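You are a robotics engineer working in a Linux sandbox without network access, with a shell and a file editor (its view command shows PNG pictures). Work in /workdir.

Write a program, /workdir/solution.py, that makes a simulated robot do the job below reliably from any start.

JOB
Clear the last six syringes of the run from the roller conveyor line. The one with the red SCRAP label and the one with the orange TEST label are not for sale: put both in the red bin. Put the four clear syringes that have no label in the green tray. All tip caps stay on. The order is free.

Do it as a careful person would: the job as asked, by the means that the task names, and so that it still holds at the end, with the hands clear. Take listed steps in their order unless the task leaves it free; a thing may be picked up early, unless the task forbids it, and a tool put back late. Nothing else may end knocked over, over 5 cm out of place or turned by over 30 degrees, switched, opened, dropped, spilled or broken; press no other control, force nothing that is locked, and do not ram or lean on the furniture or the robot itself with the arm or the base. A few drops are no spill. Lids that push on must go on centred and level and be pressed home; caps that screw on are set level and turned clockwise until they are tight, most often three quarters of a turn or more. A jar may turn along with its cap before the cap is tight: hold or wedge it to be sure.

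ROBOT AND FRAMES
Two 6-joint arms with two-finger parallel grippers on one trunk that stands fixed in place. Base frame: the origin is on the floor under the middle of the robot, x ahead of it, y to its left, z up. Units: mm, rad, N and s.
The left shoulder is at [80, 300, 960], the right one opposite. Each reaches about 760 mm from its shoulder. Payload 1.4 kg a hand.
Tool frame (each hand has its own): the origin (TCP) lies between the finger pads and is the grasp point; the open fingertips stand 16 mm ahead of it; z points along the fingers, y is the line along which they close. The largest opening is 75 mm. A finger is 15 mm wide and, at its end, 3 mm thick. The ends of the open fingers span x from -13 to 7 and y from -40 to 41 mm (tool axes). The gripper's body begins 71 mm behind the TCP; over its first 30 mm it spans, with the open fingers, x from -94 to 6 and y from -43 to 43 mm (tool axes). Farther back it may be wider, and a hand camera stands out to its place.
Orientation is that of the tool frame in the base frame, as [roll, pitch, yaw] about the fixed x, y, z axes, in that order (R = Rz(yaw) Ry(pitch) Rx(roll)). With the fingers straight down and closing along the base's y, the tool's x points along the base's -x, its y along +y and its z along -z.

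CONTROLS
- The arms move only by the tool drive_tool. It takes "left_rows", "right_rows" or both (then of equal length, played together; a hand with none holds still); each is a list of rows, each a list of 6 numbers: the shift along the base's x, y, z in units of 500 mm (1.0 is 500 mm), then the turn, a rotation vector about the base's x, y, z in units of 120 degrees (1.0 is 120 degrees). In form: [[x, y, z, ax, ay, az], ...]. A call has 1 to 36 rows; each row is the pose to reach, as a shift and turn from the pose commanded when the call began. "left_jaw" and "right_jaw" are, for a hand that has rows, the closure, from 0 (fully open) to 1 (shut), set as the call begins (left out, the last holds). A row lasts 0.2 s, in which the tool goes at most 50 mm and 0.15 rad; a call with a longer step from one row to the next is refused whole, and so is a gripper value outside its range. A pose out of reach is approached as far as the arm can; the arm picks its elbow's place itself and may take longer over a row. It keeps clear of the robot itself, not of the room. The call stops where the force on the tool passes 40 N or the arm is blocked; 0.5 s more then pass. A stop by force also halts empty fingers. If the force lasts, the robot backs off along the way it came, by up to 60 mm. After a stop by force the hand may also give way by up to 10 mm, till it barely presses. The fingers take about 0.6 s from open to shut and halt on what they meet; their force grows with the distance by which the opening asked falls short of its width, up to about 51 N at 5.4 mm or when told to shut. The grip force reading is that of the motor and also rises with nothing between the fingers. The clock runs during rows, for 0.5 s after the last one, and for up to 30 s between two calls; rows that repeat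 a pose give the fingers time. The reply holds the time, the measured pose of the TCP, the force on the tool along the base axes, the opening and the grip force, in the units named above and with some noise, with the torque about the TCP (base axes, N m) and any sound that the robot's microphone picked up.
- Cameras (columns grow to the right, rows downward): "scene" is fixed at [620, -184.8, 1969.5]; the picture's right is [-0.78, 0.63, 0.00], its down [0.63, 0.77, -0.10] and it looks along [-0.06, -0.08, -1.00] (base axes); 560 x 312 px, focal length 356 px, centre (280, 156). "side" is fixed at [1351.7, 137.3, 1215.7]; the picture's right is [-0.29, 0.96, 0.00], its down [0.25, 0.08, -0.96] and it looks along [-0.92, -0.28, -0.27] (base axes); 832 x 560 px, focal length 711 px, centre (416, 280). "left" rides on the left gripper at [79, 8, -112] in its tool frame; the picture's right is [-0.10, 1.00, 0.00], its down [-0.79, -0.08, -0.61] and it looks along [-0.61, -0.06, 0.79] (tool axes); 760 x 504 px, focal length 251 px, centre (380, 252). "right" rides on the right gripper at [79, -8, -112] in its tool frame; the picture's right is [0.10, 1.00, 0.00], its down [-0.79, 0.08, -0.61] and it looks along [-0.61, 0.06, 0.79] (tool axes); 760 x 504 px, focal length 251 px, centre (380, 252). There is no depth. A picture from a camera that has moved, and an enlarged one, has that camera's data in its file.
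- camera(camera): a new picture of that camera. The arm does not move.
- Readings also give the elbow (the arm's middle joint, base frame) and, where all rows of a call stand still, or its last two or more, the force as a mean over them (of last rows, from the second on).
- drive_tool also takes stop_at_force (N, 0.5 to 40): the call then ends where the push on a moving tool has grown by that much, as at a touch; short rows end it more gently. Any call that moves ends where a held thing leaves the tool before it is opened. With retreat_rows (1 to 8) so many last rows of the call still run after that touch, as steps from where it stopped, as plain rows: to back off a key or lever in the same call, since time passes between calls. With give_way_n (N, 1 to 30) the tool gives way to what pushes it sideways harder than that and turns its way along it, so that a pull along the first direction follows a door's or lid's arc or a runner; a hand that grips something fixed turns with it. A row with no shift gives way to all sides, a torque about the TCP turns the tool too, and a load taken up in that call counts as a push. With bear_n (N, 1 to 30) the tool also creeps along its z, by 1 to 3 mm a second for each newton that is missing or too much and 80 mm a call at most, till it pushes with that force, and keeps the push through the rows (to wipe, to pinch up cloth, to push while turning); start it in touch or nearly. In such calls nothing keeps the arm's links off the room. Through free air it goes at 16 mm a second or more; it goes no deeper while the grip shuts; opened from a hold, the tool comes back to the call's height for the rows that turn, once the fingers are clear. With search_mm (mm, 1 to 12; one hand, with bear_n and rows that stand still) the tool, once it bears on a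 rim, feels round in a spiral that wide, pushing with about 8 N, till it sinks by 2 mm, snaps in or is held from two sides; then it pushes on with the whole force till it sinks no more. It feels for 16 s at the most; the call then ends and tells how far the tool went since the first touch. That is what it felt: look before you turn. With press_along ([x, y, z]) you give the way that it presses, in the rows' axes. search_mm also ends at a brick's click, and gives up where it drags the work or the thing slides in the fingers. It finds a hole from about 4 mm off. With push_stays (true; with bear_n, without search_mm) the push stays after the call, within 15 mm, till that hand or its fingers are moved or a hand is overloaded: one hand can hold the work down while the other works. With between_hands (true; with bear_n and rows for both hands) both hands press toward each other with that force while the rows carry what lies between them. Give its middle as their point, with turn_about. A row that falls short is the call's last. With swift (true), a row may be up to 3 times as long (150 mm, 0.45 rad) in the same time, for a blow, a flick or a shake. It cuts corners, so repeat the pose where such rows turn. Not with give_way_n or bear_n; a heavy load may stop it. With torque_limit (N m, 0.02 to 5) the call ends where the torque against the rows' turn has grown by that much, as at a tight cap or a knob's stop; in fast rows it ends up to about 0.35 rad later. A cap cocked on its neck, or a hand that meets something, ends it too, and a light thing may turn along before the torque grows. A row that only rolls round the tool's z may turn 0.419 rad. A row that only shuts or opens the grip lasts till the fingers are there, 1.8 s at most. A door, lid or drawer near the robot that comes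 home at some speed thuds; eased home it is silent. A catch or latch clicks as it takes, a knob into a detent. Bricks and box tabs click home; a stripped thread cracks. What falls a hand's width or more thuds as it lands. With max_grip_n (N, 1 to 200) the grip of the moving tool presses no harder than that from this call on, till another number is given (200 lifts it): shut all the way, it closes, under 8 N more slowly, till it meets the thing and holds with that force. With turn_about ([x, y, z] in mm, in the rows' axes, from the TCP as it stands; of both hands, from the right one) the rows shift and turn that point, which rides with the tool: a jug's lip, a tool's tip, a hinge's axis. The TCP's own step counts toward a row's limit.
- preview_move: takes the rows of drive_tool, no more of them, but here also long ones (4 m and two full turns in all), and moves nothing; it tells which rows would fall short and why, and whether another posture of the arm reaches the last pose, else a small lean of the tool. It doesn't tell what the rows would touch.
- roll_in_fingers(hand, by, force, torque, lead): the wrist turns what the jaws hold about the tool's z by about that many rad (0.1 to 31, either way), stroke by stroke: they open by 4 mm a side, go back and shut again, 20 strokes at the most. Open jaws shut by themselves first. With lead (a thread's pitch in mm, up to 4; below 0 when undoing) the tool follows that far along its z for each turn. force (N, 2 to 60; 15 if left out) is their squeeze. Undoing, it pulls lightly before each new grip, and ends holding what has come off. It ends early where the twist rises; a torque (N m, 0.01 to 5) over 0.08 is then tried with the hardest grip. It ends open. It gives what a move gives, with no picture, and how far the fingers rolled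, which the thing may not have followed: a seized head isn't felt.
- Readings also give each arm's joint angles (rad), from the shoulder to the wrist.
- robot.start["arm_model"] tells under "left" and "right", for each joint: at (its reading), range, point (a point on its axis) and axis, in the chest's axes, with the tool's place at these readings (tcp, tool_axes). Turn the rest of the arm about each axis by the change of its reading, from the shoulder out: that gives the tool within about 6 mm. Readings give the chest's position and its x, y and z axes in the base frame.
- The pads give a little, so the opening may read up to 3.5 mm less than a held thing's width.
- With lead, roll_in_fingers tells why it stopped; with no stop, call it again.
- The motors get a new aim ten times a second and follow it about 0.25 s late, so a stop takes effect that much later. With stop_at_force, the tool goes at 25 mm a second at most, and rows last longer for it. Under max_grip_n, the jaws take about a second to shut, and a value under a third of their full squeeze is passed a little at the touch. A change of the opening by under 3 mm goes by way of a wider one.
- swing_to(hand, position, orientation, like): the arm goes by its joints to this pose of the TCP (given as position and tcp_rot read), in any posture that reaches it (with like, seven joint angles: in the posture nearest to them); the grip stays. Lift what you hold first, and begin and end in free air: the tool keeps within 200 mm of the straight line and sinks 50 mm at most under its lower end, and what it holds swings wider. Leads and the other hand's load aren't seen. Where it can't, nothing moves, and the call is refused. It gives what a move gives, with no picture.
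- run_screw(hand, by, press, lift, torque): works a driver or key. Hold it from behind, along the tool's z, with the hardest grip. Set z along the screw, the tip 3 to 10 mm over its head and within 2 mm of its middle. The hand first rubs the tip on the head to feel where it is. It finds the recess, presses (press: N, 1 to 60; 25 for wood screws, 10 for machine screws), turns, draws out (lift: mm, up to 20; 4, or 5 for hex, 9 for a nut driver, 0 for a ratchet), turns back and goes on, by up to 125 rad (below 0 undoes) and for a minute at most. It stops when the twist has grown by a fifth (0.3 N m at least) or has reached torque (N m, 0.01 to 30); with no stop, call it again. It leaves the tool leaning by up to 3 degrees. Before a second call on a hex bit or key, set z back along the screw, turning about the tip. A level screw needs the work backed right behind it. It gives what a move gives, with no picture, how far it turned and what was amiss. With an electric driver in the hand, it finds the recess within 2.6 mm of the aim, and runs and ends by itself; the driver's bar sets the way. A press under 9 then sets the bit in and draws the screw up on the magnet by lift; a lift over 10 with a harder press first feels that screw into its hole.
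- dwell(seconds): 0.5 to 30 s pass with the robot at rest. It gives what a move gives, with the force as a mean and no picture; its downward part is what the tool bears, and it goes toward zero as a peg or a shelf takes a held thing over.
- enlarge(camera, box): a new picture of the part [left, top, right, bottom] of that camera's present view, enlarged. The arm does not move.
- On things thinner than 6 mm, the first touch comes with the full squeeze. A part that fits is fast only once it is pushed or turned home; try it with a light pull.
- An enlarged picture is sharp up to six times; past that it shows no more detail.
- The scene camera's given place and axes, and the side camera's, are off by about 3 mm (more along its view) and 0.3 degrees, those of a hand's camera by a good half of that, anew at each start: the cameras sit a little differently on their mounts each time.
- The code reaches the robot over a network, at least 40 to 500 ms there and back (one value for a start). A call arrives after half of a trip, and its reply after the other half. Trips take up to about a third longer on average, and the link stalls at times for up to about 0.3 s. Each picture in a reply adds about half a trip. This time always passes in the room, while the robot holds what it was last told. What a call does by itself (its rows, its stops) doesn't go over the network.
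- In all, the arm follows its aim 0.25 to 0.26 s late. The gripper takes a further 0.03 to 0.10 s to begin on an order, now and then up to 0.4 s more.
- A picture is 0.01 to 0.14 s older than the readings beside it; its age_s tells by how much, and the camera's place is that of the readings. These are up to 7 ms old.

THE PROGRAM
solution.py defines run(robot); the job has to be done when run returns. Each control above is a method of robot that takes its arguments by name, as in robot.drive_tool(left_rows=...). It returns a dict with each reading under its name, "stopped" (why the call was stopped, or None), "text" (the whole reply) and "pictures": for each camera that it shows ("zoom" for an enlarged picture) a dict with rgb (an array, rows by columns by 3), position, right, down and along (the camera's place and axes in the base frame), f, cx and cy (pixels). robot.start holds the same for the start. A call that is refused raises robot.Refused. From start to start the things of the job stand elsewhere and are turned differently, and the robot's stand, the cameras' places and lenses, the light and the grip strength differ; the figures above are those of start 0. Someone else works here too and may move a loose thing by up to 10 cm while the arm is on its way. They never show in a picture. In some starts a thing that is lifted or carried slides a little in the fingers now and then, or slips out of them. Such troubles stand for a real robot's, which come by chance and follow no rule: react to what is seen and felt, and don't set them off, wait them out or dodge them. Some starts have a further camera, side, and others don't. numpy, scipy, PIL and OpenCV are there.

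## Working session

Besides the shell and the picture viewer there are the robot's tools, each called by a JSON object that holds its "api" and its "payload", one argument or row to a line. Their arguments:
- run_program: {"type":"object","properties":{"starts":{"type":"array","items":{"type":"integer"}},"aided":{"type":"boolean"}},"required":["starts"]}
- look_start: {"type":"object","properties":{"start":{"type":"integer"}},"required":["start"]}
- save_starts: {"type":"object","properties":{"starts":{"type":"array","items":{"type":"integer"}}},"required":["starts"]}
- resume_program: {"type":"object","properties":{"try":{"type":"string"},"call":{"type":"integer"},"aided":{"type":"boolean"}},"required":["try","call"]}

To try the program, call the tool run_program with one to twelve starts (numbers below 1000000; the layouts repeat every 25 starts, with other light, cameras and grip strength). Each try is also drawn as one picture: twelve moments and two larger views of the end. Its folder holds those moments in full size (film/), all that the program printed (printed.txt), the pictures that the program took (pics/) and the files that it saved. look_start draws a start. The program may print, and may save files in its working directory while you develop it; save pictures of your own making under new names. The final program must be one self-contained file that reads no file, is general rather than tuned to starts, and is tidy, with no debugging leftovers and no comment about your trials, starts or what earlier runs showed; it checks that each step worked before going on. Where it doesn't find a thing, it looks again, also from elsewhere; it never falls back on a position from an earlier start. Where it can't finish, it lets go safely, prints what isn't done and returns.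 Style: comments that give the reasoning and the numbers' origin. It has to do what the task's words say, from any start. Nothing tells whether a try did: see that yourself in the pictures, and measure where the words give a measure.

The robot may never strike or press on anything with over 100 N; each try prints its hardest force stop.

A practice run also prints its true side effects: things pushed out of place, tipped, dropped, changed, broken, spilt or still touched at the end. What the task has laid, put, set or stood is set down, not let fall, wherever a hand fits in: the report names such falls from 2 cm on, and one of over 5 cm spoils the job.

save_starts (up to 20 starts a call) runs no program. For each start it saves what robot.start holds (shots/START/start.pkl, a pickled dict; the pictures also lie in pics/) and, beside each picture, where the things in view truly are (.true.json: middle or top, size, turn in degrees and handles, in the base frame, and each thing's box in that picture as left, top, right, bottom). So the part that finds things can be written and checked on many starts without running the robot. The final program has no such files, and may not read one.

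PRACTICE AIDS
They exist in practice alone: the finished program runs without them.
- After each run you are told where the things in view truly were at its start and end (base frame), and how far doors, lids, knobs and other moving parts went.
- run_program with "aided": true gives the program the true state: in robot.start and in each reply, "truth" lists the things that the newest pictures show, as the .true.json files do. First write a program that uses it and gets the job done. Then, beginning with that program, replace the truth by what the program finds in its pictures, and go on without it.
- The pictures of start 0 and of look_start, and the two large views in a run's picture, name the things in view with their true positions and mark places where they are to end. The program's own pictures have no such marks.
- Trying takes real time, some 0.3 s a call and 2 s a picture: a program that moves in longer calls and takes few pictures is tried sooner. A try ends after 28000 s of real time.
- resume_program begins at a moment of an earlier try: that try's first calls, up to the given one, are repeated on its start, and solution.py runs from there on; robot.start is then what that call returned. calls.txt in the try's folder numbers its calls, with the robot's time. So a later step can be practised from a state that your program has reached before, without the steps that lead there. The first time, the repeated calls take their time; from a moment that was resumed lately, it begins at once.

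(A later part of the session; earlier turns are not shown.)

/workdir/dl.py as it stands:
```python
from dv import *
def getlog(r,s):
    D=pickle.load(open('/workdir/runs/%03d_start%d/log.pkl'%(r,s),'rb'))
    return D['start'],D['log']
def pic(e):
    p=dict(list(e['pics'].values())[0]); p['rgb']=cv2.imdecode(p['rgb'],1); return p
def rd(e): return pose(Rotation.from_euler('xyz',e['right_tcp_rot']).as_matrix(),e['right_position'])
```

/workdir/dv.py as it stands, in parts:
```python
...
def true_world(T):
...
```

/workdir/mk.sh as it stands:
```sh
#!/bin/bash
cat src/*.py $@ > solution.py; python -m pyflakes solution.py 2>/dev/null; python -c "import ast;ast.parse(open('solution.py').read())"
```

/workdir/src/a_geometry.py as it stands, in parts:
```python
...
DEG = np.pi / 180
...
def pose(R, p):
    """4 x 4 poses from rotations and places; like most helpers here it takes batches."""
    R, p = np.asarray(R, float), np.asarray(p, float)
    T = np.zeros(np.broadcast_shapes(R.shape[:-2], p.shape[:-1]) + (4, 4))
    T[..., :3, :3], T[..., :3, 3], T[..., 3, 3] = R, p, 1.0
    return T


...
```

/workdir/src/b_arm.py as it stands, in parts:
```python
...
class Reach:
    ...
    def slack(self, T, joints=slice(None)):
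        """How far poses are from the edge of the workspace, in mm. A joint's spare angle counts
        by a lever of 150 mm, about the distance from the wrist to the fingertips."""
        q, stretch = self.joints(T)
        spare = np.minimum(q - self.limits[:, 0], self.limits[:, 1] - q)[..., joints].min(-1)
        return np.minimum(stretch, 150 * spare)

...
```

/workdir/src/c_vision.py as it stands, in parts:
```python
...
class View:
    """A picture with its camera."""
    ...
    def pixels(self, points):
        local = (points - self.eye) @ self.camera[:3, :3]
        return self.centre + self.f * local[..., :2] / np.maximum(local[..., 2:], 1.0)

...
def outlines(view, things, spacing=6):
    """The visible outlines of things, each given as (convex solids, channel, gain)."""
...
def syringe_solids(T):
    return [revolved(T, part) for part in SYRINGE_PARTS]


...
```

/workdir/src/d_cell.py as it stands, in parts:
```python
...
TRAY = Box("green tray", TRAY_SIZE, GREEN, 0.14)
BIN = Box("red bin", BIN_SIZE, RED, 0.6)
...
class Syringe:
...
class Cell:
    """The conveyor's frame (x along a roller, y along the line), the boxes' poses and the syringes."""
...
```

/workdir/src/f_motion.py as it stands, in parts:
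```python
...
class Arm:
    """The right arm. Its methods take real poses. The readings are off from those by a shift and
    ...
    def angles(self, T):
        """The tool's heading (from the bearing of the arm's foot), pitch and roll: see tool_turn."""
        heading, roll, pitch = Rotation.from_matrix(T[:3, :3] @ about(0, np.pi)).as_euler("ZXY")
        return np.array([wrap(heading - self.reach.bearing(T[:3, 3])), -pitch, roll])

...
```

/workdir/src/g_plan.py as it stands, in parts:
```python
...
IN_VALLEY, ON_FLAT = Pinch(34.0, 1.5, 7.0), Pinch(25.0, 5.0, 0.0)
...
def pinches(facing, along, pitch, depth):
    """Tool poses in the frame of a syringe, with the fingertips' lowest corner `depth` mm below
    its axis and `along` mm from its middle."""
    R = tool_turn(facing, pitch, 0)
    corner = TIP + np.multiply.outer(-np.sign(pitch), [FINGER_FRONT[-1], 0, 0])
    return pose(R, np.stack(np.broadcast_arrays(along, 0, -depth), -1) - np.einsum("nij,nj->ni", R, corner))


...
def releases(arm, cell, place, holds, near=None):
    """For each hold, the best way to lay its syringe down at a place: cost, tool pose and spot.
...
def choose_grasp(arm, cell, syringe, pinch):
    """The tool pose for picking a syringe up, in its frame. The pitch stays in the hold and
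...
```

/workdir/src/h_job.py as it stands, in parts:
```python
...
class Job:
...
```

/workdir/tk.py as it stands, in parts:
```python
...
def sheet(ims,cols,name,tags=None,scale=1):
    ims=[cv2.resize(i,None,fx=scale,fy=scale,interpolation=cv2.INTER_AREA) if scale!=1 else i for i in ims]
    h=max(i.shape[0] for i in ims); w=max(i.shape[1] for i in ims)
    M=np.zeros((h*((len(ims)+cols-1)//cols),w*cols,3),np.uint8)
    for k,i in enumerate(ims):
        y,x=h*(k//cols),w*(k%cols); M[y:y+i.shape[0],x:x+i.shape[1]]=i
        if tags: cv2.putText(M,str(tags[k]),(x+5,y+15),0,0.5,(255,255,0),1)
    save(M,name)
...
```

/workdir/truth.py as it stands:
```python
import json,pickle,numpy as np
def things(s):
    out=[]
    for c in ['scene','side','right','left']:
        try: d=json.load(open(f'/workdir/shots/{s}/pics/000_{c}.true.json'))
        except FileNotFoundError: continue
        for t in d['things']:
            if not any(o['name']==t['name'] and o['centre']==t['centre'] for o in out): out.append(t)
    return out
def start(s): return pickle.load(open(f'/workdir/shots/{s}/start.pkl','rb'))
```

```bash
cd /workdir; cat > t_plan.py <<'EOF'
from dv import *
import dv
class R: pass
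N=[]
dv.note=lambda *a:N.append(a)
for s in map(int,sys.argv[1:] or range(25)):
    r=R(); r.start=TR.start(s); arm=Arm(r); W=true_world(TR.things(s)); c=Cell(); c.line=W['line']; c.boxes={TRAY:W['tray'],BIN:W['bin']}
    c.syringes=[Syringe(S,n!='syringe') for S,n in W['syr']]; out=[]; t=time.time()
    for y in sorted(c.syringes,key=lambda y:-y.pose[0,3]):
        try: H=choose_grasp(arm,c,y,IN_VALLEY)
        except Trouble: out.append('UNREACH'); continue
        T=y.pose@H; n=N[-1]; c.syringes.remove(y)
        H0=pinches(np.array([np.pi*(H[0,0]<0)]),np.array([n[1]]),np.array([n[2]*DEG]),1.5)[0]
        cost,TT,sp=releases(arm,c,y.box,H0[None])[0]; b=arm.angles(TT)
        drop=(TT@np.linalg.inv(H0))[2,3]-sp[2,3]
        out.append('%s p%3.0f y%2d r%3.0f a%3.0f s%2.0f>r%3.0f d%2.0f s%2.0f'%('B' if y.labelled else 'T',n[2],n[4],n[6],n[1],min(99,arm.reach.slack(T)),b[2]/DEG,drop,min(99,arm.reach.slack(TT)))+('!' if not np.isfinite(cost) else ''))
        y.pose=sp; c.syringes.append(y)
    print('%2d'%s,'|'.join(out),'%.0fs'%(time.time()-t))
EOF
(python t_plan.py 0 1 2 3 4 5 6 7 8 9 10 11 12 > /tmp/o1 & python t_plan.py 13 14 15 16 17 18 19 20 21 22 23 24 > /tmp/o2; wait); cat /tmp/o1 /tmp/o2 | sed 's/  */ /g'
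```

```text
 0 T p-52 y24 r -7 a 22 s14>r -0 d 8 s52|B p-52 y 8 r -2 a 12 s21>r 0 d13 s81|T p-52 y 0 r 0 a 0 s36>r -0 d 8 s36|T p-45 y 0 r 0 a 22 s66>r -6 d11 s28|T p-45 y 0 r 0 a 22 s99>r 18 d13 s30|B p-45 y 0 r 0 a 0 s99>r 18 d14 s51 2s
 1 T p-38 y 0 r -2 a-15 s32>r 18 d13 s36|B p-45 y 0 r 0 a 0 s99>r -6 d 4 s73|T p-15 y 0 r 0 a-15 s72>r-24 d14 s51|T p-22 y 0 r 0 a-15 s99>r 36 d15 s62|T p-15 y 0 r 0 a-15 s99>r 36 d17 s42|B p-38 y 0 r 0 a 0 s97>r 18 d 4 s47 2s
 2 T p-30 y 0 r 0 a 0 s55>r -0 d 8 s62|B p-30 y 0 r 0 a 0 s99>r-18 d 4 s79|T p-30 y 0 r 0 a-15 s99>r -0 d 8 s50|T p-30 y 0 r 0 a 0 s99>r -0 d10 s57|T p-30 y 0 r 0 a-15 s99>r -0 d10 s49|B p-38 y 0 r 0 a-15 s87>r 6 d 4 s76 3s
 3 T p-45 y 0 r 0 a-15 s38>r -0 d 8 s70|B p-38 y 0 r 0 a 0 s85>r-12 d 4 s64|T p-38 y 0 r 0 a-15 s99>r -0 d 8 s50|T p-38 y 0 r 0 a-15 s99>r -0 d10 s57|T p-38 y 0 r 0 a 0 s99>r -0 d10 s41|B p-38 y 0 r 0 a 0 s97>r 18 d 4 s61 2s
 4 T p-45 y 0 r 0 a-15 s38>r 0 d 8 s74|B p-45 y 0 r 0 a 0 s99>r-24 d28 s29|T p-38 y 0 r 0 a-15 s99>r 0 d 8 s56|T p-30 y 0 r 0 a 0 s99>r 0 d10 s43|T p-38 y 0 r 0 a 0 s99>r 0 d10 s44|B p-38 y 0 r 0 a 0 s97>r-36 d37 s25 1s
 5 T p-45 y 0 r 0 a-15 s38>r 0 d 8 s93|B p-45 y 0 r 0 a 0 s99>r -6 d 4 s73|T p-30 y 0 r 0 a 0 s99>r 0 d 8 s41|T p-30 y 0 r 0 a 0 s99>r 0 d10 s39|T p-38 y 0 r 0 a-15 s99>r 0 d10 s58|B p-38 y 0 r 0 a 0 s97>r 18 d 4 s47 2s
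 6 T p-22 y 0 r 0 a 0 s39>r -6 d10 s39|B p-30 y 0 r 0 a 0 s99>r-18 d 4 s65|T p-15 y 0 r 0 a-15 s87>r -6 d11 s64|T p-15 y 0 r 0 a-15 s99>r-18 d13 s56|T p-15 y 0 r 0 a-15 s99>r-24 d14 s53|B p-38 y 0 r 0 a 0 s82>r 6 d 4 s83 3s
 7 T p-30 y 0 r 0 a 0 s55>r -0 d 8 s62|B p-30 y 0 r 0 a 0 s99>r-12 d 4 s71|T p-30 y 0 r 0 a-15 s99>r -0 d 8 s50|T p-30 y 0 r 0 a 0 s99>r -0 d10 s57|T p-30 y 0 r 0 a-15 s99>r -0 d10 s49|B p-30 y 0 r 0 a 0 s99>r -0 d 4 s68 3s
 8 T p-45 y 0 r 0 a-15 s38>r 0 d 8 s75|B p-45 y 0 r 0 a 0 s99>r -6 d 4 s73|T p-38 y 0 r 0 a-15 s99>r -0 d 8 s59|T p-30 y 0 r 0 a 0 s99>r 0 d10 s47|T p-38 y 0 r 0 a 0 s99>r -0 d10 s43|B p-38 y 0 r 0 a 0 s97>r 18 d 4 s47 2s
 9 T p-45 y 0 r 0 a 12 s32>r -0 d 8 s99|B p-30 y 0 r 0 a 0 s49>r 30 d 9 s54|T p-38 y 0 r 0 a 0 s99>r -0 d 8 s65|T p-38 y 0 r 0 a 0 s99>r -0 d10 s47|T p-38 y 0 r 0 a-15 s99>r -0 d10 s55|B p -7 y 0 r 0 a-15 s82>r-24 d16 s47 3s
10 T p-38 y 0 r 0 a 12 s30>r-18 d13 s40|B p-45 y 0 r 0 a 0 s99>r -6 d 4 s81|T p-22 y 0 r 0 a-15 s92>r-18 d13 s71|T p-22 y 0 r 0 a-15 s99>r-24 d14 s36|T p-22 y 0 r 0 a 0 s99>r-30 d16 s33|B p-38 y 0 r 0 a 0 s97>r 18 d 4 s50 2s
11 T p-30 y 0 r 0 a 0 s35>r -0 d 8 s52|B p-22 y 0 r 0 a-15 s59>r 24 d 4 s91|T p-30 y 0 r 0 a-15 s99>r -0 d 8 s52|T p-22 y 0 r 0 a 0 s99>r -0 d10 s39|T p-30 y 0 r 0 a 0 s99>r -0 d10 s38|B p-15 y 0 r 0 a-15 s99>r 12 d 4 s72 4s
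12 T p-45 y 0 r 0 a-15 s38>r -0 d 8 s70|B p-45 y 0 r 0 a 0 s99>r -6 d 4 s74|T p-38 y 0 r 0 a 0 s99>r 0 d 8 s60|T p-38 y 0 r 0 a 0 s99>r 0 d10 s44|T p-38 y 0 r 0 a-15 s99>r 0 d10 s49|B p-38 y 0 r 0 a 0 s97>r 18 d 4 s47 2s
13 T p-52 y24 r -7 a 22 s14>r 0 d 8 s48|B p-45 y16 r-12 a-15 s14>r 30 d16 s40|T p-45 y 0 r 0 a 22 s24>r 0 d 8 s40|T p-45 y 0 r 0 a 0 s50>r 0 d11 s36|T p-45 y 0 r 0 a 0 s86>r 24 d14 s33|B p-22 y 0 r 0 a 12 s32>r-24 d22 s44 2s
14 T p-45 y 0 r 0 a-15 s38>r 0 d 8 s89|B p-38 y 0 r 0 a 0 s84>r 30 d10 s54|T p-30 y 0 r 0 a 0 s99>r 0 d 8 s43|T p-30 y 0 r 0 a 0 s99>r 0 d10 s47|T p-38 y 0 r 0 a-15 s99>r -0 d10 s49|B p -7 y 0 r 0 a-15 s90>r-24 d16 s41 3s
15 T p-30 y 0 r 0 a 0 s55>r 0 d 8 s61|B p-30 y 0 r 0 a 0 s99>r-18 d 4 s76|T p-30 y 0 r 0 a-15 s99>r 0 d 8 s60|T p-22 y 0 r 0 a 0 s99>r -0 d10 s46|T p-30 y 0 r 0 a 0 s99>r 0 d10 s48|B p-38 y 0 r 0 a-15 s87>r 6 d 4 s78 3s
16 T p-30 y 0 r 0 a 0 s55>r -0 d 8 s62|B p-30 y 0 r 0 a 0 s99>r-12 d 4 s84|T p-30 y 0 r 0 a-15 s99>r -0 d 8 s50|T p-30 y 0 r 0 a 0 s99>r -0 d10 s57|T p-30 y 0 r 0 a-15 s99>r -0 d10 s49|B p-30 y 0 r 0 a 0 s99>r -0 d 4 s79 3s
17 T p-45 y 0 r 0 a-15 s38>r -0 d 8 s61|B p-45 y 0 r 0 a 0 s99>r -6 d 4 s73|T p-38 y 0 r 0 a 0 s99>r -0 d 8 s47|T p-38 y 0 r 0 a 0 s99>r -0 d10 s46|T p-38 y 0 r 0 a 0 s99>r -0 d10 s39|B p-38 y 0 r 0 a 0 s97>r 18 d 4 s47 2s
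18 T p-45 y 0 r 0 a-15 s38>r 0 d 8 s84|B p-45 y 0 r 0 a 0 s99>r -6 d 4 s74|T p-38 y 0 r 0 a-15 s99>r 0 d 8 s55|T p-38 y 0 r 0 a 0 s99>r 0 d10 s61|T p-38 y 0 r 0 a-15 s99>r 0 d10 s54|B p-38 y 0 r 0 a 0 s97>r 18 d 4 s47 2s
19 T p-45 y 0 r 0 a-15 s38>r 0 d 8 s66|B p-38 y 0 r 0 a 0 s85>r-12 d 4 s63|T p-38 y 0 r 0 a 0 s99>r -0 d 8 s53|T p-38 y 0 r 0 a 0 s99>r -0 d10 s55|T p-38 y 0 r 0 a 0 s99>r -0 d10 s42|B p-38 y 0 r 0 a 0 s97>r 12 d 4 s64 2s
20 T p-45 y 0 r 0 a-30 s34>r 18 d14 s30|B p-45 y 0 r 0 a 0 s99>r -6 d 4 s73|T p-22 y 0 r 0 a-15 s92>r-18 d13 s36|T p-22 y 0 r 0 a-15 s99>r-24 d14 s31|T p-15 y 0 r 0 a-15 s99>r 36 d17 s52|B p-38 y 0 r 0 a 0 s97>r 18 d 4 s47 2s
21 T p-45 y 0 r 0 a-15 s38>r -0 d 8 s82|B p-45 y 0 r 0 a 0 s99>r-12 d 4 s58|T p-38 y 0 r 0 a-15 s99>r -0 d 8 s52|T p-38 y 0 r 0 a 0 s99>r -0 d10 s60|T p-38 y 0 r 0 a-15 s99>r -0 d10 s51|B p-38 y 0 r 0 a 0 s97>r-24 d15 s43 2s
22 T p-45 y 0 r 0 a 0 s41>r-18 d14 s96|B p-30 y 0 r 0 a 0 s68>r 30 d 5 s55|T p-22 y 0 r 0 a-15 s92>r-12 d12 s39|T p-22 y 0 r 0 a 0 s99>r-18 d13 s37|T p-22 y 0 r 0 a 0 s99>r-24 d14 s33|B p -7 y 0 r 0 a-15 s90>r-24 d16 s46 3s
23 T p-45 y 8 r -2 a 0 s24>r-18 d14 s72|B p-45 y 0 r 0 a-15 s52>r 36 d25 s33|T p-22 y 0 r 0 a 0 s61>r-24 d14 s39|T p-22 y 0 r 0 a-15 s96>r-36 d15 s52|T p 0 y 0 r 0 a-15 s54>r 36 d17 s31|B p -7 y 0 r 0 a-15 s84>r-36 d33 s40 2s
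24 T p-45 y 0 r 0 a-15 s38>r -0 d 8 s75|B p-38 y 0 r 0 a 0 s84>r-18 d 4 s64|T p-38 y 0 r 0 a 0 s99>r -0 d 8 s60|T p-38 y 0 r 0 a 0 s99>r -0 d10 s53|T p-38 y 0 r 0 a 0 s99>r -0 d10 s59|B p-38 y 0 r 0 a 0 s97>r-12 d 4 s66 2s
```

```bash
cd /workdir; cat > x_two.py <<'EOF'
_step=Job.step; DONE=[0]
def step(s):
    if DONE[0]>=2: return False
    r=_step(s); DONE[0]+=1; return r
Job.step=step
EOF
./mk.sh dev.py x_two.py
```

```text
(no output)
```

{"api": "run_program", "payload": {
  "starts": [50,63,75,88]
}}

```text
start 50: the program ran to its end; ended at 202 s after 129 calls; force stops 0; side effects: none; picture: runs/013_start50/film.png
truly, at the start (base frame, mm): syringe middle [770.0, -316.0, 890.0], turned 45.0 degrees; syringe tray middle [683.0, -89.0, 872.0], turned 115.0 degrees; syringe middle [680.0, -405.0, 890.0], turned 45.0 degrees; syringe middle [634.0, -450.0, 890.0], turned 45.0 degrees; syringe middle [589.0, -495.0, 890.0], turned 45.0 degrees; test syringe middle [722.0, -357.0, 890.0], turned -135.0 degrees; reject bin middle [573.0, 42.0, 897.0], turned 135.0 degrees; scrap syringe middle [542.0, -537.0, 890.0], turned -135.0 degrees; sponge middle [530.0, 219.0, 876.0]; tip cap middle [543.0, -448.0, 891.0], turned 45.0 degrees; tip cap middle [495.0, -490.0, 890.0], turned -135.0 degrees; tip cap middle [587.0, -403.0, 891.0], turned 45.0 degrees; tip cap middle [633.0, -359.0, 891.0], turned 45.0 degrees; tip cap middle [675.0, -311.0, 890.0], turned -135.0 degrees; roller chain middle [641.0, -434.0, 879.0], slid to -0.0 (shut -4.0, open 36.0); syringe plunger middle [604.0, -510.0, 890.0], slid to 0.0 (shut 0.0, open 66.0)
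truly, at the end (base frame, mm): syringe middle [775.0, -321.0, 890.0], turned -135.0 degrees; syringe tray middle [683.0, -89.0, 872.0], turned 115.0 degrees; syringe middle [684.0, -63.0, 876.0], turned 112.0 degrees; syringe middle [698.0, -94.0, 877.0], turned 111.0 degrees; syringe middle [589.0, -495.0, 890.0], turned 45.0 degrees; test syringe middle [437.0, -657.0, 891.0], turned -135.0 degrees; reject bin middle [573.0, 42.0, 897.0], turned 135.0 degrees; scrap syringe middle [542.0, -537.0, 890.0], turned -135.0 degrees; tip cap middle [639.0, -123.0, 874.0], turned 111.0 degrees; tip cap middle [625.0, -91.0, 873.0], turned 112.0 degrees; syringe plunger middle [717.0, -85.0, 878.0], slid to 0.0 (shut 0.0, open 66.0); syringe plunger middle [703.0, -54.0, 877.0], slid to 0.0 (shut 0.0, open 66.0); sponge middle [530.0, 219.0, 876.0]; tip cap middle [728.0, -275.0, 890.0], turned -135.0 degrees; batch card middle [760.0, 60.0, 860.0], turned 139.0 degrees; syringe plunger middle [790.0, -336.0, 890.0], slid to 0.0 (shut 0.0, open 66.0)
truly, parts that move: roller chain slides from -4 (shut) to 36 (open) mm: -0 at the start, -0 to -0 on the way, -0 at the end; syringe plunger slides from 0 (shut) to 66 (open) mm: 0 at the start, 0 to 0 on the way, 0 at the end; conveyor emergency stop slides from 0 (shut) to 8 (open) mm: 0 at the start, 0 to 0 on the way, 0 at the end; kitchen scale tare button slides from 0 (shut) to 2 (open) mm: -0 at the start, -0 to -0 on the way, -0 at the end
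 26.4 CALL 20 stopped in row 3 (right hand): the held thing left the tool; the commanded pose is now the measured one e
Looking again, since a move was stopped (stopped in row 3 (right hand): the held thing left the tool; the commanded pose is now the measured one).
 63.0 CALL 39 stopped in row 5 (right hand): the held thing left the tool; the commanded pose is now the measured one e
Looking again, since a move was stopped (stopped in row 5 (right hand): the held thing left the tool; the commanded pose is now the measured one).
Looking again, since the syringe sits askew in the fingers.
NOT DONE: 1 of 4 syringes seen in the green tray.
NOT DONE: 0 of 2 syringes seen in the red bin.

start 63: the program ran to its end; ended at 209 s after 139 calls; force stops 0; side effects: none; picture: runs/013_start63/film.png
truly, at the start (base frame, mm): syringe middle [770.0, -316.0, 890.0], turned 45.0 degrees; syringe tray middle [659.0, -92.0, 870.0], turned 135.0 degrees; syringe middle [680.0, -405.0, 890.0], turned 45.0 degrees; syringe middle [634.0, -450.0, 890.0], turned 45.0 degrees; syringe middle [589.0, -495.0, 890.0], turned 45.0 degrees; test syringe middle [722.0, -357.0, 890.0], turned -135.0 degrees; reject bin middle [497.0, 47.0, 897.0], turned -145.0 degrees; scrap syringe middle [542.0, -537.0, 890.0], turned -135.0 degrees; sponge middle [530.0, 219.0, 876.0]; tip cap middle [543.0, -448.0, 891.0], turned 45.0 degrees; tip cap middle [495.0, -490.0, 890.0], turned -135.0 degrees; tip cap middle [587.0, -403.0, 891.0], turned 45.0 degrees; tip cap middle [633.0, -359.0, 891.0], turned 45.0 degrees; roller chain middle [641.0, -434.0, 879.0], slid to -0.0 (shut -4.0, open 36.0); tip cap middle [675.0, -311.0, 890.0], turned -135.0 degrees; syringe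 plunger middle [604.0, -510.0, 890.0], slid to 0.0 (shut 0.0, open 66.0)
truly, at the end (base frame, mm): syringe middle [775.0, -321.0, 890.0], turned 45.0 degrees; syringe tray middle [659.0, -92.0, 870.0], turned 135.0 degrees; syringe middle [651.0, -67.0, 875.0], turned 129.0 degrees; syringe middle [678.0, -96.0, 875.0], turned 132.0 degrees; syringe middle [589.0, -495.0, 890.0], turned 45.0 degrees; test syringe middle [723.0, -359.0, 890.0], turned -135.0 degrees; reject bin middle [497.0, 47.0, 897.0], turned -145.0 degrees; scrap syringe middle [542.0, -537.0, 890.0], turned -135.0 degrees; tip cap middle [631.0, -143.0, 872.0], turned 132.0 degrees; syringe plunger middle [693.0, -82.0, 876.0], slid to 0.0 (shut 0.0, open 66.0); tip cap middle [604.0, -114.0, 872.0], turned 129.0 degrees; syringe plunger middle [665.0, -52.0, 876.0], slid to 0.0 (shut 0.0, open 66.0); sponge middle [530.0, 219.0, 876.0]; tip cap middle [728.0, -275.0, 890.0], turned 45.0 degrees; tip cap middle [676.0, -312.0, 890.0], turned -135.0 degrees; batch card middle [760.0, 60.0, 860.0], turned 139.0 degrees
truly, parts that move: roller chain slides from -4 (shut) to 36 (open) mm: -0 at the start, -0 to -0 on the way, -0 at the end; syringe plunger slides from 0 (shut) to 66 (open) mm: 0 at the start, 0 to 0 on the way, 0 at the end; kitchen scale tare button slides from 0 (shut) to 2 (open) mm: -0 at the start, -0 to -0 on the way, -0 at the end
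 22.1 CALL 19 stopped in row 3 (right hand): the held thing left the tool; the commanded pose is now the measured one e
Looking again, since a move was stopped (stopped in row 3 (right hand): the held thing left the tool; the commanded pose is now the measured one).
 55.6 CALL 39 stopped in row 4 (right hand): the held thing left the tool; the commanded pose is now the measured one e
Looking again, since a move was stopped (stopped in row 4 (right hand): the held thing left the tool; the commanded pose is now the measured one).
129.6 CALL 88 stopped in row 3 (right hand): the held thing left the tool; the commanded pose is now the measured one e
Looking again, since a move was stopped (stopped in row 3 (right hand): the held thing left the tool; the commanded pose is now the measured one).
164.3 CALL 108 stopped in row 3 (right hand): the held thing left the tool; the commanded pose is now the measured one e
Looking again, since a move was stopped (stopped in row 3 (right hand): the held thing left the tool; the commanded pose is now the measured one).
NOT DONE: 1 of 4 syringes seen in the green tray.
NOT DONE: 0 of 2 syringes seen in the red bin.

start 75: the program ran to its end; ended at 99 s after 76 calls; force stops 0; side effects: none; picture: runs/013_start75/film.png
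truly, at the start (base frame, mm): syringe middle [770.0, -316.0, 890.0], turned 45.0 degrees; syringe tray middle [683.0, -89.0, 872.0], turned 115.0 degrees; syringe middle [680.0, -405.0, 890.0], turned 45.0 degrees; syringe middle [634.0, -450.0, 890.0], turned 45.0 degrees; syringe middle [589.0, -495.0, 890.0], turned 45.0 degrees; test syringe middle [722.0, -357.0, 890.0], turned -135.0 degrees; reject bin middle [573.0, 42.0, 897.0], turned 135.0 degrees; scrap syringe middle [542.0, -537.0, 890.0], turned -135.0 degrees; sponge middle [530.0, 219.0, 876.0]; tip cap middle [543.0, -448.0, 891.0], turned 45.0 degrees; tip cap middle [495.0, -490.0, 890.0], turned -135.0 degrees; tip cap middle [587.0, -403.0, 891.0], turned 45.0 degrees; tip cap middle [633.0, -359.0, 891.0], turned 45.0 degrees; tip cap middle [675.0, -311.0, 890.0], turned -135.0 degrees; roller chain middle [641.0, -434.0, 879.0], slid to -0.0 (shut -4.0, open 36.0); syringe plunger middle [604.0, -510.0, 890.0], slid to 0.0 (shut 0.0, open 66.0)
truly, at the end (base frame, mm): syringe middle [711.0, -102.0, 883.0], turned 105.0 degrees; syringe tray middle [683.0, -89.0, 872.0], turned 115.0 degrees; syringe middle [680.0, -405.0, 890.0], turned 45.0 degrees; syringe middle [634.0, -450.0, 890.0], turned 45.0 degrees; syringe middle [589.0, -495.0, 890.0], turned 45.0 degrees; test syringe middle [590.0, 50.0, 875.0], turned -54.0 degrees; reject bin middle [573.0, 42.0, 897.0], turned 135.0 degrees; scrap syringe middle [542.0, -537.0, 890.0], turned -135.0 degrees; tip cap middle [536.0, 12.0, 872.0], turned -54.0 degrees; syringe plunger middle [607.0, 62.0, 876.0], slid to -0.0 (shut 0.0, open 66.0); sponge middle [530.0, 219.0, 876.0]; tip cap middle [648.0, -116.0, 871.0], turned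 105.0 degrees; syringe plunger middle [732.0, -98.0, 887.0], slid to -0.0 (shut 0.0, open 66.0); batch card middle [760.0, 60.0, 860.0], turned 139.0 degrees; conveyor emergency stop middle [822.0, 197.0, 951.0], slid to 0.0 (shut 0.0, open 8.0); speed dial middle [879.0, 158.0, 933.0], turned to 50.0 degrees (shut 0.0, open 100.0)
truly, parts that move: roller chain slides from -4 (shut) to 36 (open) mm: -0 at the start, -0 to -0 on the way, -0 at the end; syringe plunger slides from 0 (shut) to 66 (open) mm: 0 at the start, 0 to 0 on the way, -0 at the end; conveyor emergency stop slides from 0 (shut) to 8 (open) mm: 0 at the start, 0 to 0 on the way, 0 at the end; speed dial turns from 0 (shut) to 100 (open) degrees: 50 at the start, 50 to 50 on the way, 50 at the end
Looking again, since the syringe sits askew in the fingers.
 97.5 CALL 75 None heard: thud
NOT DONE: 1 of 4 syringes seen in the green tray.
NOT DONE: 0 of 2 syringes seen in the red bin.

start 88: the program ran to its end; ended at 154 s after 100 calls; force stops 0; side effects: none; picture: runs/013_start88/film.png
truly, at the start (base frame, mm): syringe middle [770.0, -316.0, 890.0], turned 45.0 degrees; syringe tray middle [659.0, -92.0, 870.0], turned 135.0 degrees; syringe middle [680.0, -405.0, 890.0], turned 45.0 degrees; syringe middle [634.0, -450.0, 890.0], turned 45.0 degrees; syringe middle [589.0, -495.0, 890.0], turned 45.0 degrees; test syringe middle [722.0, -357.0, 890.0], turned -135.0 degrees; reject bin middle [497.0, 47.0, 897.0], turned -145.0 degrees; scrap syringe middle [542.0, -537.0, 890.0], turned -135.0 degrees; sponge middle [530.0, 219.0, 876.0]; tip cap middle [543.0, -448.0, 891.0], turned 45.0 degrees; tip cap middle [495.0, -490.0, 890.0], turned -135.0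 degrees; tip cap middle [587.0, -403.0, 891.0], turned 45.0 degrees; tip cap middle [633.0, -359.0, 891.0], turned 45.0 degrees; roller chain middle [641.0, -434.0, 879.0], slid to -0.0 (shut -4.0, open 36.0); tip cap middle [675.0, -311.0, 890.0], turned -135.0 degrees; syringe plunger middle [604.0, -510.0, 890.0], slid to 0.0 (shut 0.0, open 66.0)
truly, at the end (base frame, mm): syringe middle [712.0, -112.0, 881.0], turned 128.0 degrees; syringe tray middle [659.0, -92.0, 870.0], turned 135.0 degrees; syringe middle [649.0, -69.0, 875.0], turned 130.0 degrees; syringe middle [634.0, -450.0, 890.0], turned 45.0 degrees; syringe middle [589.0, -495.0, 890.0], turned 45.0 degrees; test syringe middle [723.0, -359.0, 890.0], turned -135.0 degrees; reject bin middle [497.0, 47.0, 897.0], turned -145.0 degrees; scrap syringe middle [542.0, -537.0, 890.0], turned -135.0 degrees; tip cap middle [659.0, -151.0, 870.0], turned 128.0 degrees; syringe plunger middle [729.0, -100.0, 885.0], slid to 0.0 (shut 0.0, open 66.0); tip cap middle [603.0, -116.0, 872.0], turned 129.0 degrees; syringe plunger middle [664.0, -54.0, 876.0], slid to 0.0 (shut 0.0, open 66.0); sponge middle [530.0, 219.0, 876.0]; tip cap middle [677.0, -313.0, 890.0], turned -135.0 degrees; batch card middle [760.0, 60.0, 860.0], turned 139.0 degrees; syringe plunger middle [738.0, -374.0, 890.0], slid to 0.0 (shut 0.0, open 66.0)
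truly, parts that move: roller chain slides from -4 (shut) to 36 (open) mm: -0 at the start, -0 to -0 on the way, -0 at the end; syringe plunger slides from 0 (shut) to 66 (open) mm: 0 at the start, 0 to 0 on the way, 0 at the end; conveyor emergency stop slides from 0 (shut) to 8 (open) mm: 0 at the start, 0 to 0 on the way, 0 at the end
Looking again, since the barrel is not between the fingers.
 61.5 CALL 41 stopped in row 3 (right hand): the held thing left the tool; the commanded pose is now the measured one e
Looking again, since a move was stopped (stopped in row 3 (right hand): the held thing left the tool; the commanded pose is now the measured one).
NOT DONE: 1 of 4 syringes seen in the green tray.
NOT DONE: 0 of 2 syringes seen in the red bin.
```

```bash
cd /workdir; for s in 50 63 75 88; do echo == $s; grep -e chose -e pressed -e shut -e TROUBLE -e '---' -e release -e opened -e grasp runs/013_start$s/notes.txt | cut -c1-80 | awk '{printf "%s | ", $0} /TROUBLE|opened/ {print ""}' | sed 's/  */ /g'; done; grep ' fit ' runs/013_start50/notes.txt | sed -n 2,32p
```

```text
== 50
 3.1 --- [ 762. -312. 890.] False | 3.1 chose 22 -52 yaw 24 roll -7 cost 86 96 | 15.1 grasp [-21. -56. -7.] 30.0 21.0 | 22.9 pressed [3.2 0.6 5. ] | 25.1 shut 15.5 [ 5.3 -0.7 9. ] | 26.4 TROUBLE a move was stopped (stopped in row 3 (right hand): the held thing | 
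 38.7 --- [ 764. -313. 890.] False | 38.7 chose 22 -52 yaw 24 roll -5 cost 83 93 | 49.4 grasp [-21. -55. -5.] 30.0 13.0 | 60.6 pressed [ 1. -0.1 3.6] | 63.0 TROUBLE a move was stopped (stopped in row 5 (right hand): the held thing | 
 75.0 --- [ 714. -353. 890.] True | 75.0 chose 22 -45 yaw 8 roll -5 cost 46 55 | 85.9 grasp [-34. -46. -5.] 29.0 16.0 | 95.2 pressed [ 0.8 -1.8 2.9] | 97.6 shut 16.8 [ 0.3 -1.4 1.8] | 100.2 TROUBLE the syringe sits askew in the fingers | 
102.0 release 3 [0. 0. 2.] [ -1. -46. 0.] 168.0 | 114.8 opened 25.1 | 
121.7 --- [ 672. -401. 890.] False | 121.7 chose 22 -45 yaw 0 roll 0 cost 12 22 | 131.8 grasp [-37. -45. -0.] 29.0 32.0 | 139.6 pressed [ 1.7 -0.6 2.2] | 141.9 shut 17.1 [ 1. -1.5 1.6] | 143.7 release 9 [0. 0. 7.1] [ 5. -46. -0.] 39.0 | 148.2 release 9 [0. 0. 7.1] [ 5. -46. -0.] 43.0 | 151.5 release 9 [0. 0. 7.3] [ 5. -47. -0.] 40.0 | 157.6 opened 24.6 | 
164.2 --- [ 627. -446. 890.] False | 164.2 chose 22 -45 yaw 0 roll 0 cost 9 22 | 174.2 grasp [-32. -45. -0.] 29.0 75.0 | 180.2 pressed [ 3. -1.5 1.6] | 182.6 shut 17.2 [ 2.8 -2.8 1.2] | 184.6 release 9 [0. 0. 7.7] [ 8. -47. -0.] 39.0 | 190.0 release 9 [0. 0. 7.7] [ 8. -47. -0.] 41.0 | 193.4 release 9 [0. 0. 7.7] [ 8. -47. -0.] 38.0 | 199.9 opened 24.9 | 
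== 63
 3.1 --- [ 722. -349. 890.] True | 3.1 chose -15 -45 yaw 16 roll -15 cost 87 124 | 13.9 grasp [-24. -49. -14.] -8.0 22.0 | 20.1 pressed [ 2.4 -0. 6. ] | 22.1 TROUBLE a move was stopped (stopped in row 3 (right hand): the held thing | 
 34.0 --- [ 722. -349. 890.] True | 34.0 chose -15 -45 yaw 16 roll -12 cost 76 103 | 43.7 grasp [-24. -48. -12.] -8.0 15.0 | 51.9 pressed [ 0.4 -0.6 5.2] | 54.4 shut 15.9 [ 1.2 -1.9 5.4] | 55.6 TROUBLE a move was stopped (stopped in row 4 (right hand): the held thing | 
 68.1 --- [ 679. -396. 890.] False | 68.1 chose 22 -45 yaw 0 roll 0 cost 15 25 | 76.7 grasp [-38. -45. 0.] 29.0 27.0 | 82.8 pressed [ 1.2 -0.5 0.8] | 85.2 shut 17.0 [ 1.4 -1.7 0.8] | 87.3 release 10 [0. 0. 7.5] [ 26. -45. 0.] 44.0 | 92.6 release 9 [0. 0. 7.3] [ 26. -46. -0.] 46.0 | 95.6 release 9 [0. 0. 7.2] [ 26. -46. -0.] 44.0 | 101.2 opened 25.2 | 
107.1 --- [ 769. -307. 890.] False | 107.1 chose 22 -52 yaw 24 roll -7 cost 86 96 | 115.9 grasp [-22. -56. -7.] 30.0 17.0 | 126.0 pressed [ 1.1 -1.2 3.8] | 128.4 shut 15.7 [ 4.3 -2.2 8. ] | 129.6 TROUBLE a move was stopped (stopped in row 3 (right hand): the held thing | 
141.6 --- [ 773. -310. 890.] False | 141.6 chose 22 -52 yaw 24 roll -7 cost 89 99 | 150.4 grasp [-21. -56. -7.] 30.0 14.0 | 160.9 pressed [ 2. -0.5 4.5] | 163.1 shut 15.9 [ 3.8 -0.1 7.2] | 164.3 TROUBLE a move was stopped (stopped in row 3 (right hand): the held thing | 
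176.1 --- [ 633. -440. 890.] False | 176.1 chose 12 -45 yaw 0 roll 0 cost 7 21 | 184.2 grasp [-32. -45. 0.] 19.0 62.0 | 189.8 pressed [ 2.2 -0.8 0.7] | 192.2 shut 17.1 [ 2.6 -1.3 0.5] | 194.1 release 12 [0. 0. 9.9] [ 28. -48. 6.] 35.0 | 198.6 release 12 [ 0. 0. 10.] [ 28. -48. 6.] 35.0 | 201.5 release 12 [0. 0. 9.8] [ 28. -48. 6.] 36.0 | 206.9 opened 25.0 | 
== 75
 3.1 --- [ 767. -302. 890.] False | 3.1 chose 22 -52 yaw 24 roll -7 cost 93 103 | 13.0 grasp [-22. -56. -7.] 30.0 21.0 | 20.5 pressed [ 3.6 -0.1 4.1] | 22.9 shut 17.3 [ 4.3 -2.6 5.5] | 25.0 release 5 [0. 0. 4.5] [ 8. -57. 0.] 73.0 | 28.6 release 9 [0. 0. 7.1] [ 7. -59. -0.] 64.0 | 31.2 release 8 [0. 0. 7.1] [ 8. -59. -0.] 72.0 | 33.9 release 6 [-0. 0. 5.2] [ 8. -58. -0.] 69.0 | 38.4 opened 24.8 | 
 44.3 --- [ 718. -343. 890.] True | 44.3 chose 22 -45 yaw 8 roll -5 cost 44 53 | 54.0 grasp [-35. -46. -5.] 29.0 16.0 | 62.5 pressed [ 3.2 -0.7 3.1] | 64.8 shut 16.6 [ 2.6 -2.1 3.1] | 67.4 TROUBLE the syringe sits askew in the fingers | 
 69.0 release 3 [0. 0. 2.] [ 1. -46. 0.] 170.0 | 75.3 release 6 [ 0. -0. 4.5] [ 11. -46. 0.] 72.0 | 87.0 release 59 [ 0. 0. 28.4] [ 10. -61. -0.] 120.0 | 90.2 release 62 [ 0. 0. 28.7] [ 10. -61. -0.] 120.0 | 97.5 opened 24.6 | 
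== 88
 3.1 --- [ 718. -349. 890.] True | 3.1 chose -15 -45 yaw 16 roll -12 cost 82 116 | 15.6 grasp [-24. -48. -12.] -8.0 18.0 | 25.0 pressed [ 1.2 -0.3 5. ] | 27.9 shut 0.0 [ 3.7 -3.4 10.8] | 27.9 TROUBLE the barrel is not between the fingers | 
 40.2 --- [ 719. -350. 890.] True | 40.2 chose -15 -45 yaw 16 roll -12 cost 74 103 | 51.5 grasp [-24. -48. -12.] -8.0 17.0 | 59.4 pressed [0.5 0.7 4.7] | 61.5 TROUBLE a move was stopped (stopped in row 3 (right hand): the held thing | 
 74.2 --- [ 676. -397. 890.] False | 74.2 chose 22 -45 yaw 0 roll 0 cost 13 24 | 84.3 grasp [-38. -45. -0.] 29.0 28.0 | 90.6 pressed [ 1.4 -0.7 2.1] | 93.0 shut 17.1 [ 0.9 -0.5 1.5] | 94.7 release 9 [0. 0. 7.3] [ 26. -46. -0.] 48.0 | 99.7 release 8 [0. 0. 6.1] [ 25. -48. -0.] 57.0 | 103.0 release 8 [0. 0. 6.] [ 25. -48. -0.] 54.0 | 107.7 opened 24.9 | 
113.5 --- [ 767. -308. 890.] False | 113.5 chose 22 -52 yaw 16 roll -10 cost 84 94 | 124.0 grasp [-30. -55. -10.] 31.0 14.0 | 133.8 pressed [ 3.8 -0.2 3. ] | 136.2 shut 16.7 [ 4.4 -2.3 2. ] | 138.7 release 7 [0. 0. 6.3] [ 31. -58. 6.] 56.0 | 144.5 release 8 [ 0. -0. 6.4] [ 31. -58. 6.] 50.0 | 147.0 release 7 [ 0. -0. 5.8] [ 31. -58. 6.] 50.0 | 152.3 opened 24.9 | 
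  3.1  fit - find_box 0.82 0.68
  3.1  fit - find_box 0.96 0.93
  3.1  fit - find_line 0.72 0.36
  3.1  fit - find_line 0.72 0.35
  3.1  fit - find_line 0.71 0.33
 15.1  fit 1 sight* 0.85 0.63 [ 1.4 -0.6  6.8] [ 2.2 -2.5 -0.6]
 15.1  fit 2 sight_syringe* 0.81 0.34 [-0.1 -0.1  0. ] [0. 0. 0.]
 15.1  fit 3 sight_syringe* 0.32 0.18 [-3.7  3.2  0. ] [0. 0. 0.]
 18.8  fit 4 sight* 0.90 0.70 [0.6 0.2 0.4] [ 0.1  0.  -0. ]
 18.8  fit 5 sight_syringe* 0.84 0.41 [-0.2  0.1  0. ] [0. 0. 0.]
 38.7  fit - find_box 0.83 0.67
 38.7  fit - find_box 0.96 0.94
 49.4  fit 6 sight* 0.88 0.65 [-0.5 -0.3  0.2] [-0.   0.   0.1]
 49.4  fit 7 sight_syringe* 0.87 0.37 [-0.1 -0.2  0. ] [0. 0. 0.]
 49.4  fit 8 sight_syringe* 0.20 0.03 [-16.4  14.6   0. ] [0. 0. 0.]
 55.3  fit 9 sight* 0.92 0.73 [2.2 0.2 0. ] [-0.1 -0.  -0.1]
 55.3  fit 10 sight_syringe* 0.87 0.39 [-0.1  0.1  0. ] [0. 0. 0.]
 75.0  fit - find_box 0.84 0.72
 75.0  fit - find_box 0.96 0.93
 85.9  fit 11 sight* 0.91 0.76 [-1.7  0.3 -2.1] [-0.2 -0.1 -0.3]
 85.9  fit 12 sight_syringe* 0.80 0.29 [-0.3  0.3  0. ] [0. 0. 0.]
 85.9  fit 13 sight_syringe* 0.44 0.29 [ 0.6 -0.4  0. ] [0. 0. 0.]
 91.5  fit 14 sight* 0.88 0.43 [0.9 1.6 0.3] [ 0.  -0.1  0. ]
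 91.5  fit 15 sight_syringe* 0.80 0.28 [ 0.2 -0.1  0. ] [0. 0. 0.]
108.2  fit 16 sight* 0.90 0.44 [-1.9 -5.5  2.3] [-0.1  0.7  0.2]
121.7  fit - find_box 0.84 0.71
121.7  fit - find_box 0.96 0.93
131.8  fit 17 sight* 0.90 0.64 [ 1.   3.3 -4.5] [ 0.4 -0.5 -0.5]
131.8  fit 18 sight_syringe* 0.84 0.26 [-0.8  0.7  0. ] [0. 0. 0.]
131.8  fit 19 sight_syringe* 0.39 0.26 [-2.5  2.3  0. ] [0. 0. 0.]
134.8  fit 20 sight* 0.83 0.69 [ 0.8  1.4 -0.3] [0.1 0.2 0. ]
```

```bash
cd /workdir; cat t_load.py; cat replay.py | head -40
```

```text
from replay import *
class R: pass
for a in sys.argv[1:]:
    r,s=map(int,a.split(':')); st,V=hand_views(r,s); rb=R(); rb.start=st; job=Job(rb); arm=job.arm; T=None
    for e,last in V:
        if not 13<last['right_width']<19.5: T=None; continue
        arm.note(last); view=View(pic(e)); arm.reading=view.camera@np.linalg.inv(arm.camera); arm.place(view); tool=arm.pose
        vis=job.visible_in(view,False)
        def fit(T,con,k=1): 
            T=tool@T; fr=twists([5*k*T[:3,0],1.5*T[:3,2],0.7*tool[:3,1]],[4*k*DEG*tool[:3,1],DEG*T[:3,2]])
            F=fit_edges(view,lambda m:vis(outlines(view,[(syringe_solids(m@T),*con)],3)),fr,carry(tool,TIP[None])[0]); return F,np.linalg.inv(tool)@F.move@T
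        if T is None:
            c=[fit(np.linalg.inv(H),(LIGHT,4.)) for H in pinches(*grid([0],[-30,-15,0,12,22],np.array([-45,-34,-22,-10])*DEG),1.5)]
            F,T=max(c,key=lambda c:c[0].support); print('\n',a,'%.2f'%F.support,end=' ')
        for con in ((ANY,3.),(ANY,1.5)):
            F,U=fit(T,con,1.5); d=np.linalg.inv(T)@U; print('%.2f/%.2f %4.1f %4.1f'%(F.support,F.weakest,d[0,3],turn_of(d[:3,:3])[1]/DEG),end=' ')
        print(end='| ')
"Replays a logged run through the present code as far as the calls are of the same kind; rows are ignored."
from dl import *
import re
exec(open('/workdir/src/h_job.py').read())
def hand_views(r,s):
    st,L=getlog(r,s); out=[]; last=None
    for e in L:
        if e['name']=='drive_tool': last=e
        if e['name']=='camera' and e['kw']['camera']=='right': out.append((e,last))
    return st,out
```

```bash
cd /workdir; cat > loads.py <<'EOF'
"loads.py run:start:k,k  draws the hold believed before each k-th look with a load (yellow)"
from dl import *
ims=[];tags=[]
for a in sys.argv[1:]:
    r,s,ks=a.split(':'); st,L=getlog(int(r),int(s)); class_=type('R',(),{'start':st}); arm=Arm(class_)
    E=[e for e in L if 'state' in e and e['state']['held'] is not None]; print(a,[(i,e['n']) for i,e in enumerate(E)])
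    for k in map(int,ks.split(',')):
        e=E[k]; v=View(pic(e)); v.camera=arm.mount@arm.camera; T=np.linalg.inv(e['state']['hold'])
        im=cv2.resize(v.rgb,None,fx=3,fy=3,interpolation=cv2.INTER_CUBIC)
        for p in v.pixels(outlines(v,[(syringe_solids(T),0,1)],3).points): cv2.circle(im,tuple(np.int32(np.round((p+.5)*3-.5))),1,(255,255,0),-1)
        ims.append(im[3*90:3*300,3*310:3*450]); tags.append('%s %d'%(s,k))
sheet(ims,4,'a',tags,scale=0.8)
EOF
python loads.py 13:75:0,1,3,4,5,6 13:50:0,2
```

```text
13:75:0,1,3,4,5,6 [(0, 21), (1, 23), (2, 26), (3, 29), (4, 53), (5, 67), (6, 70)]
13:50:0,2 [(0, 60), (1, 63), (2, 89), (3, 91), (4, 94), (5, 118), (6, 121), (7, 124)]
```

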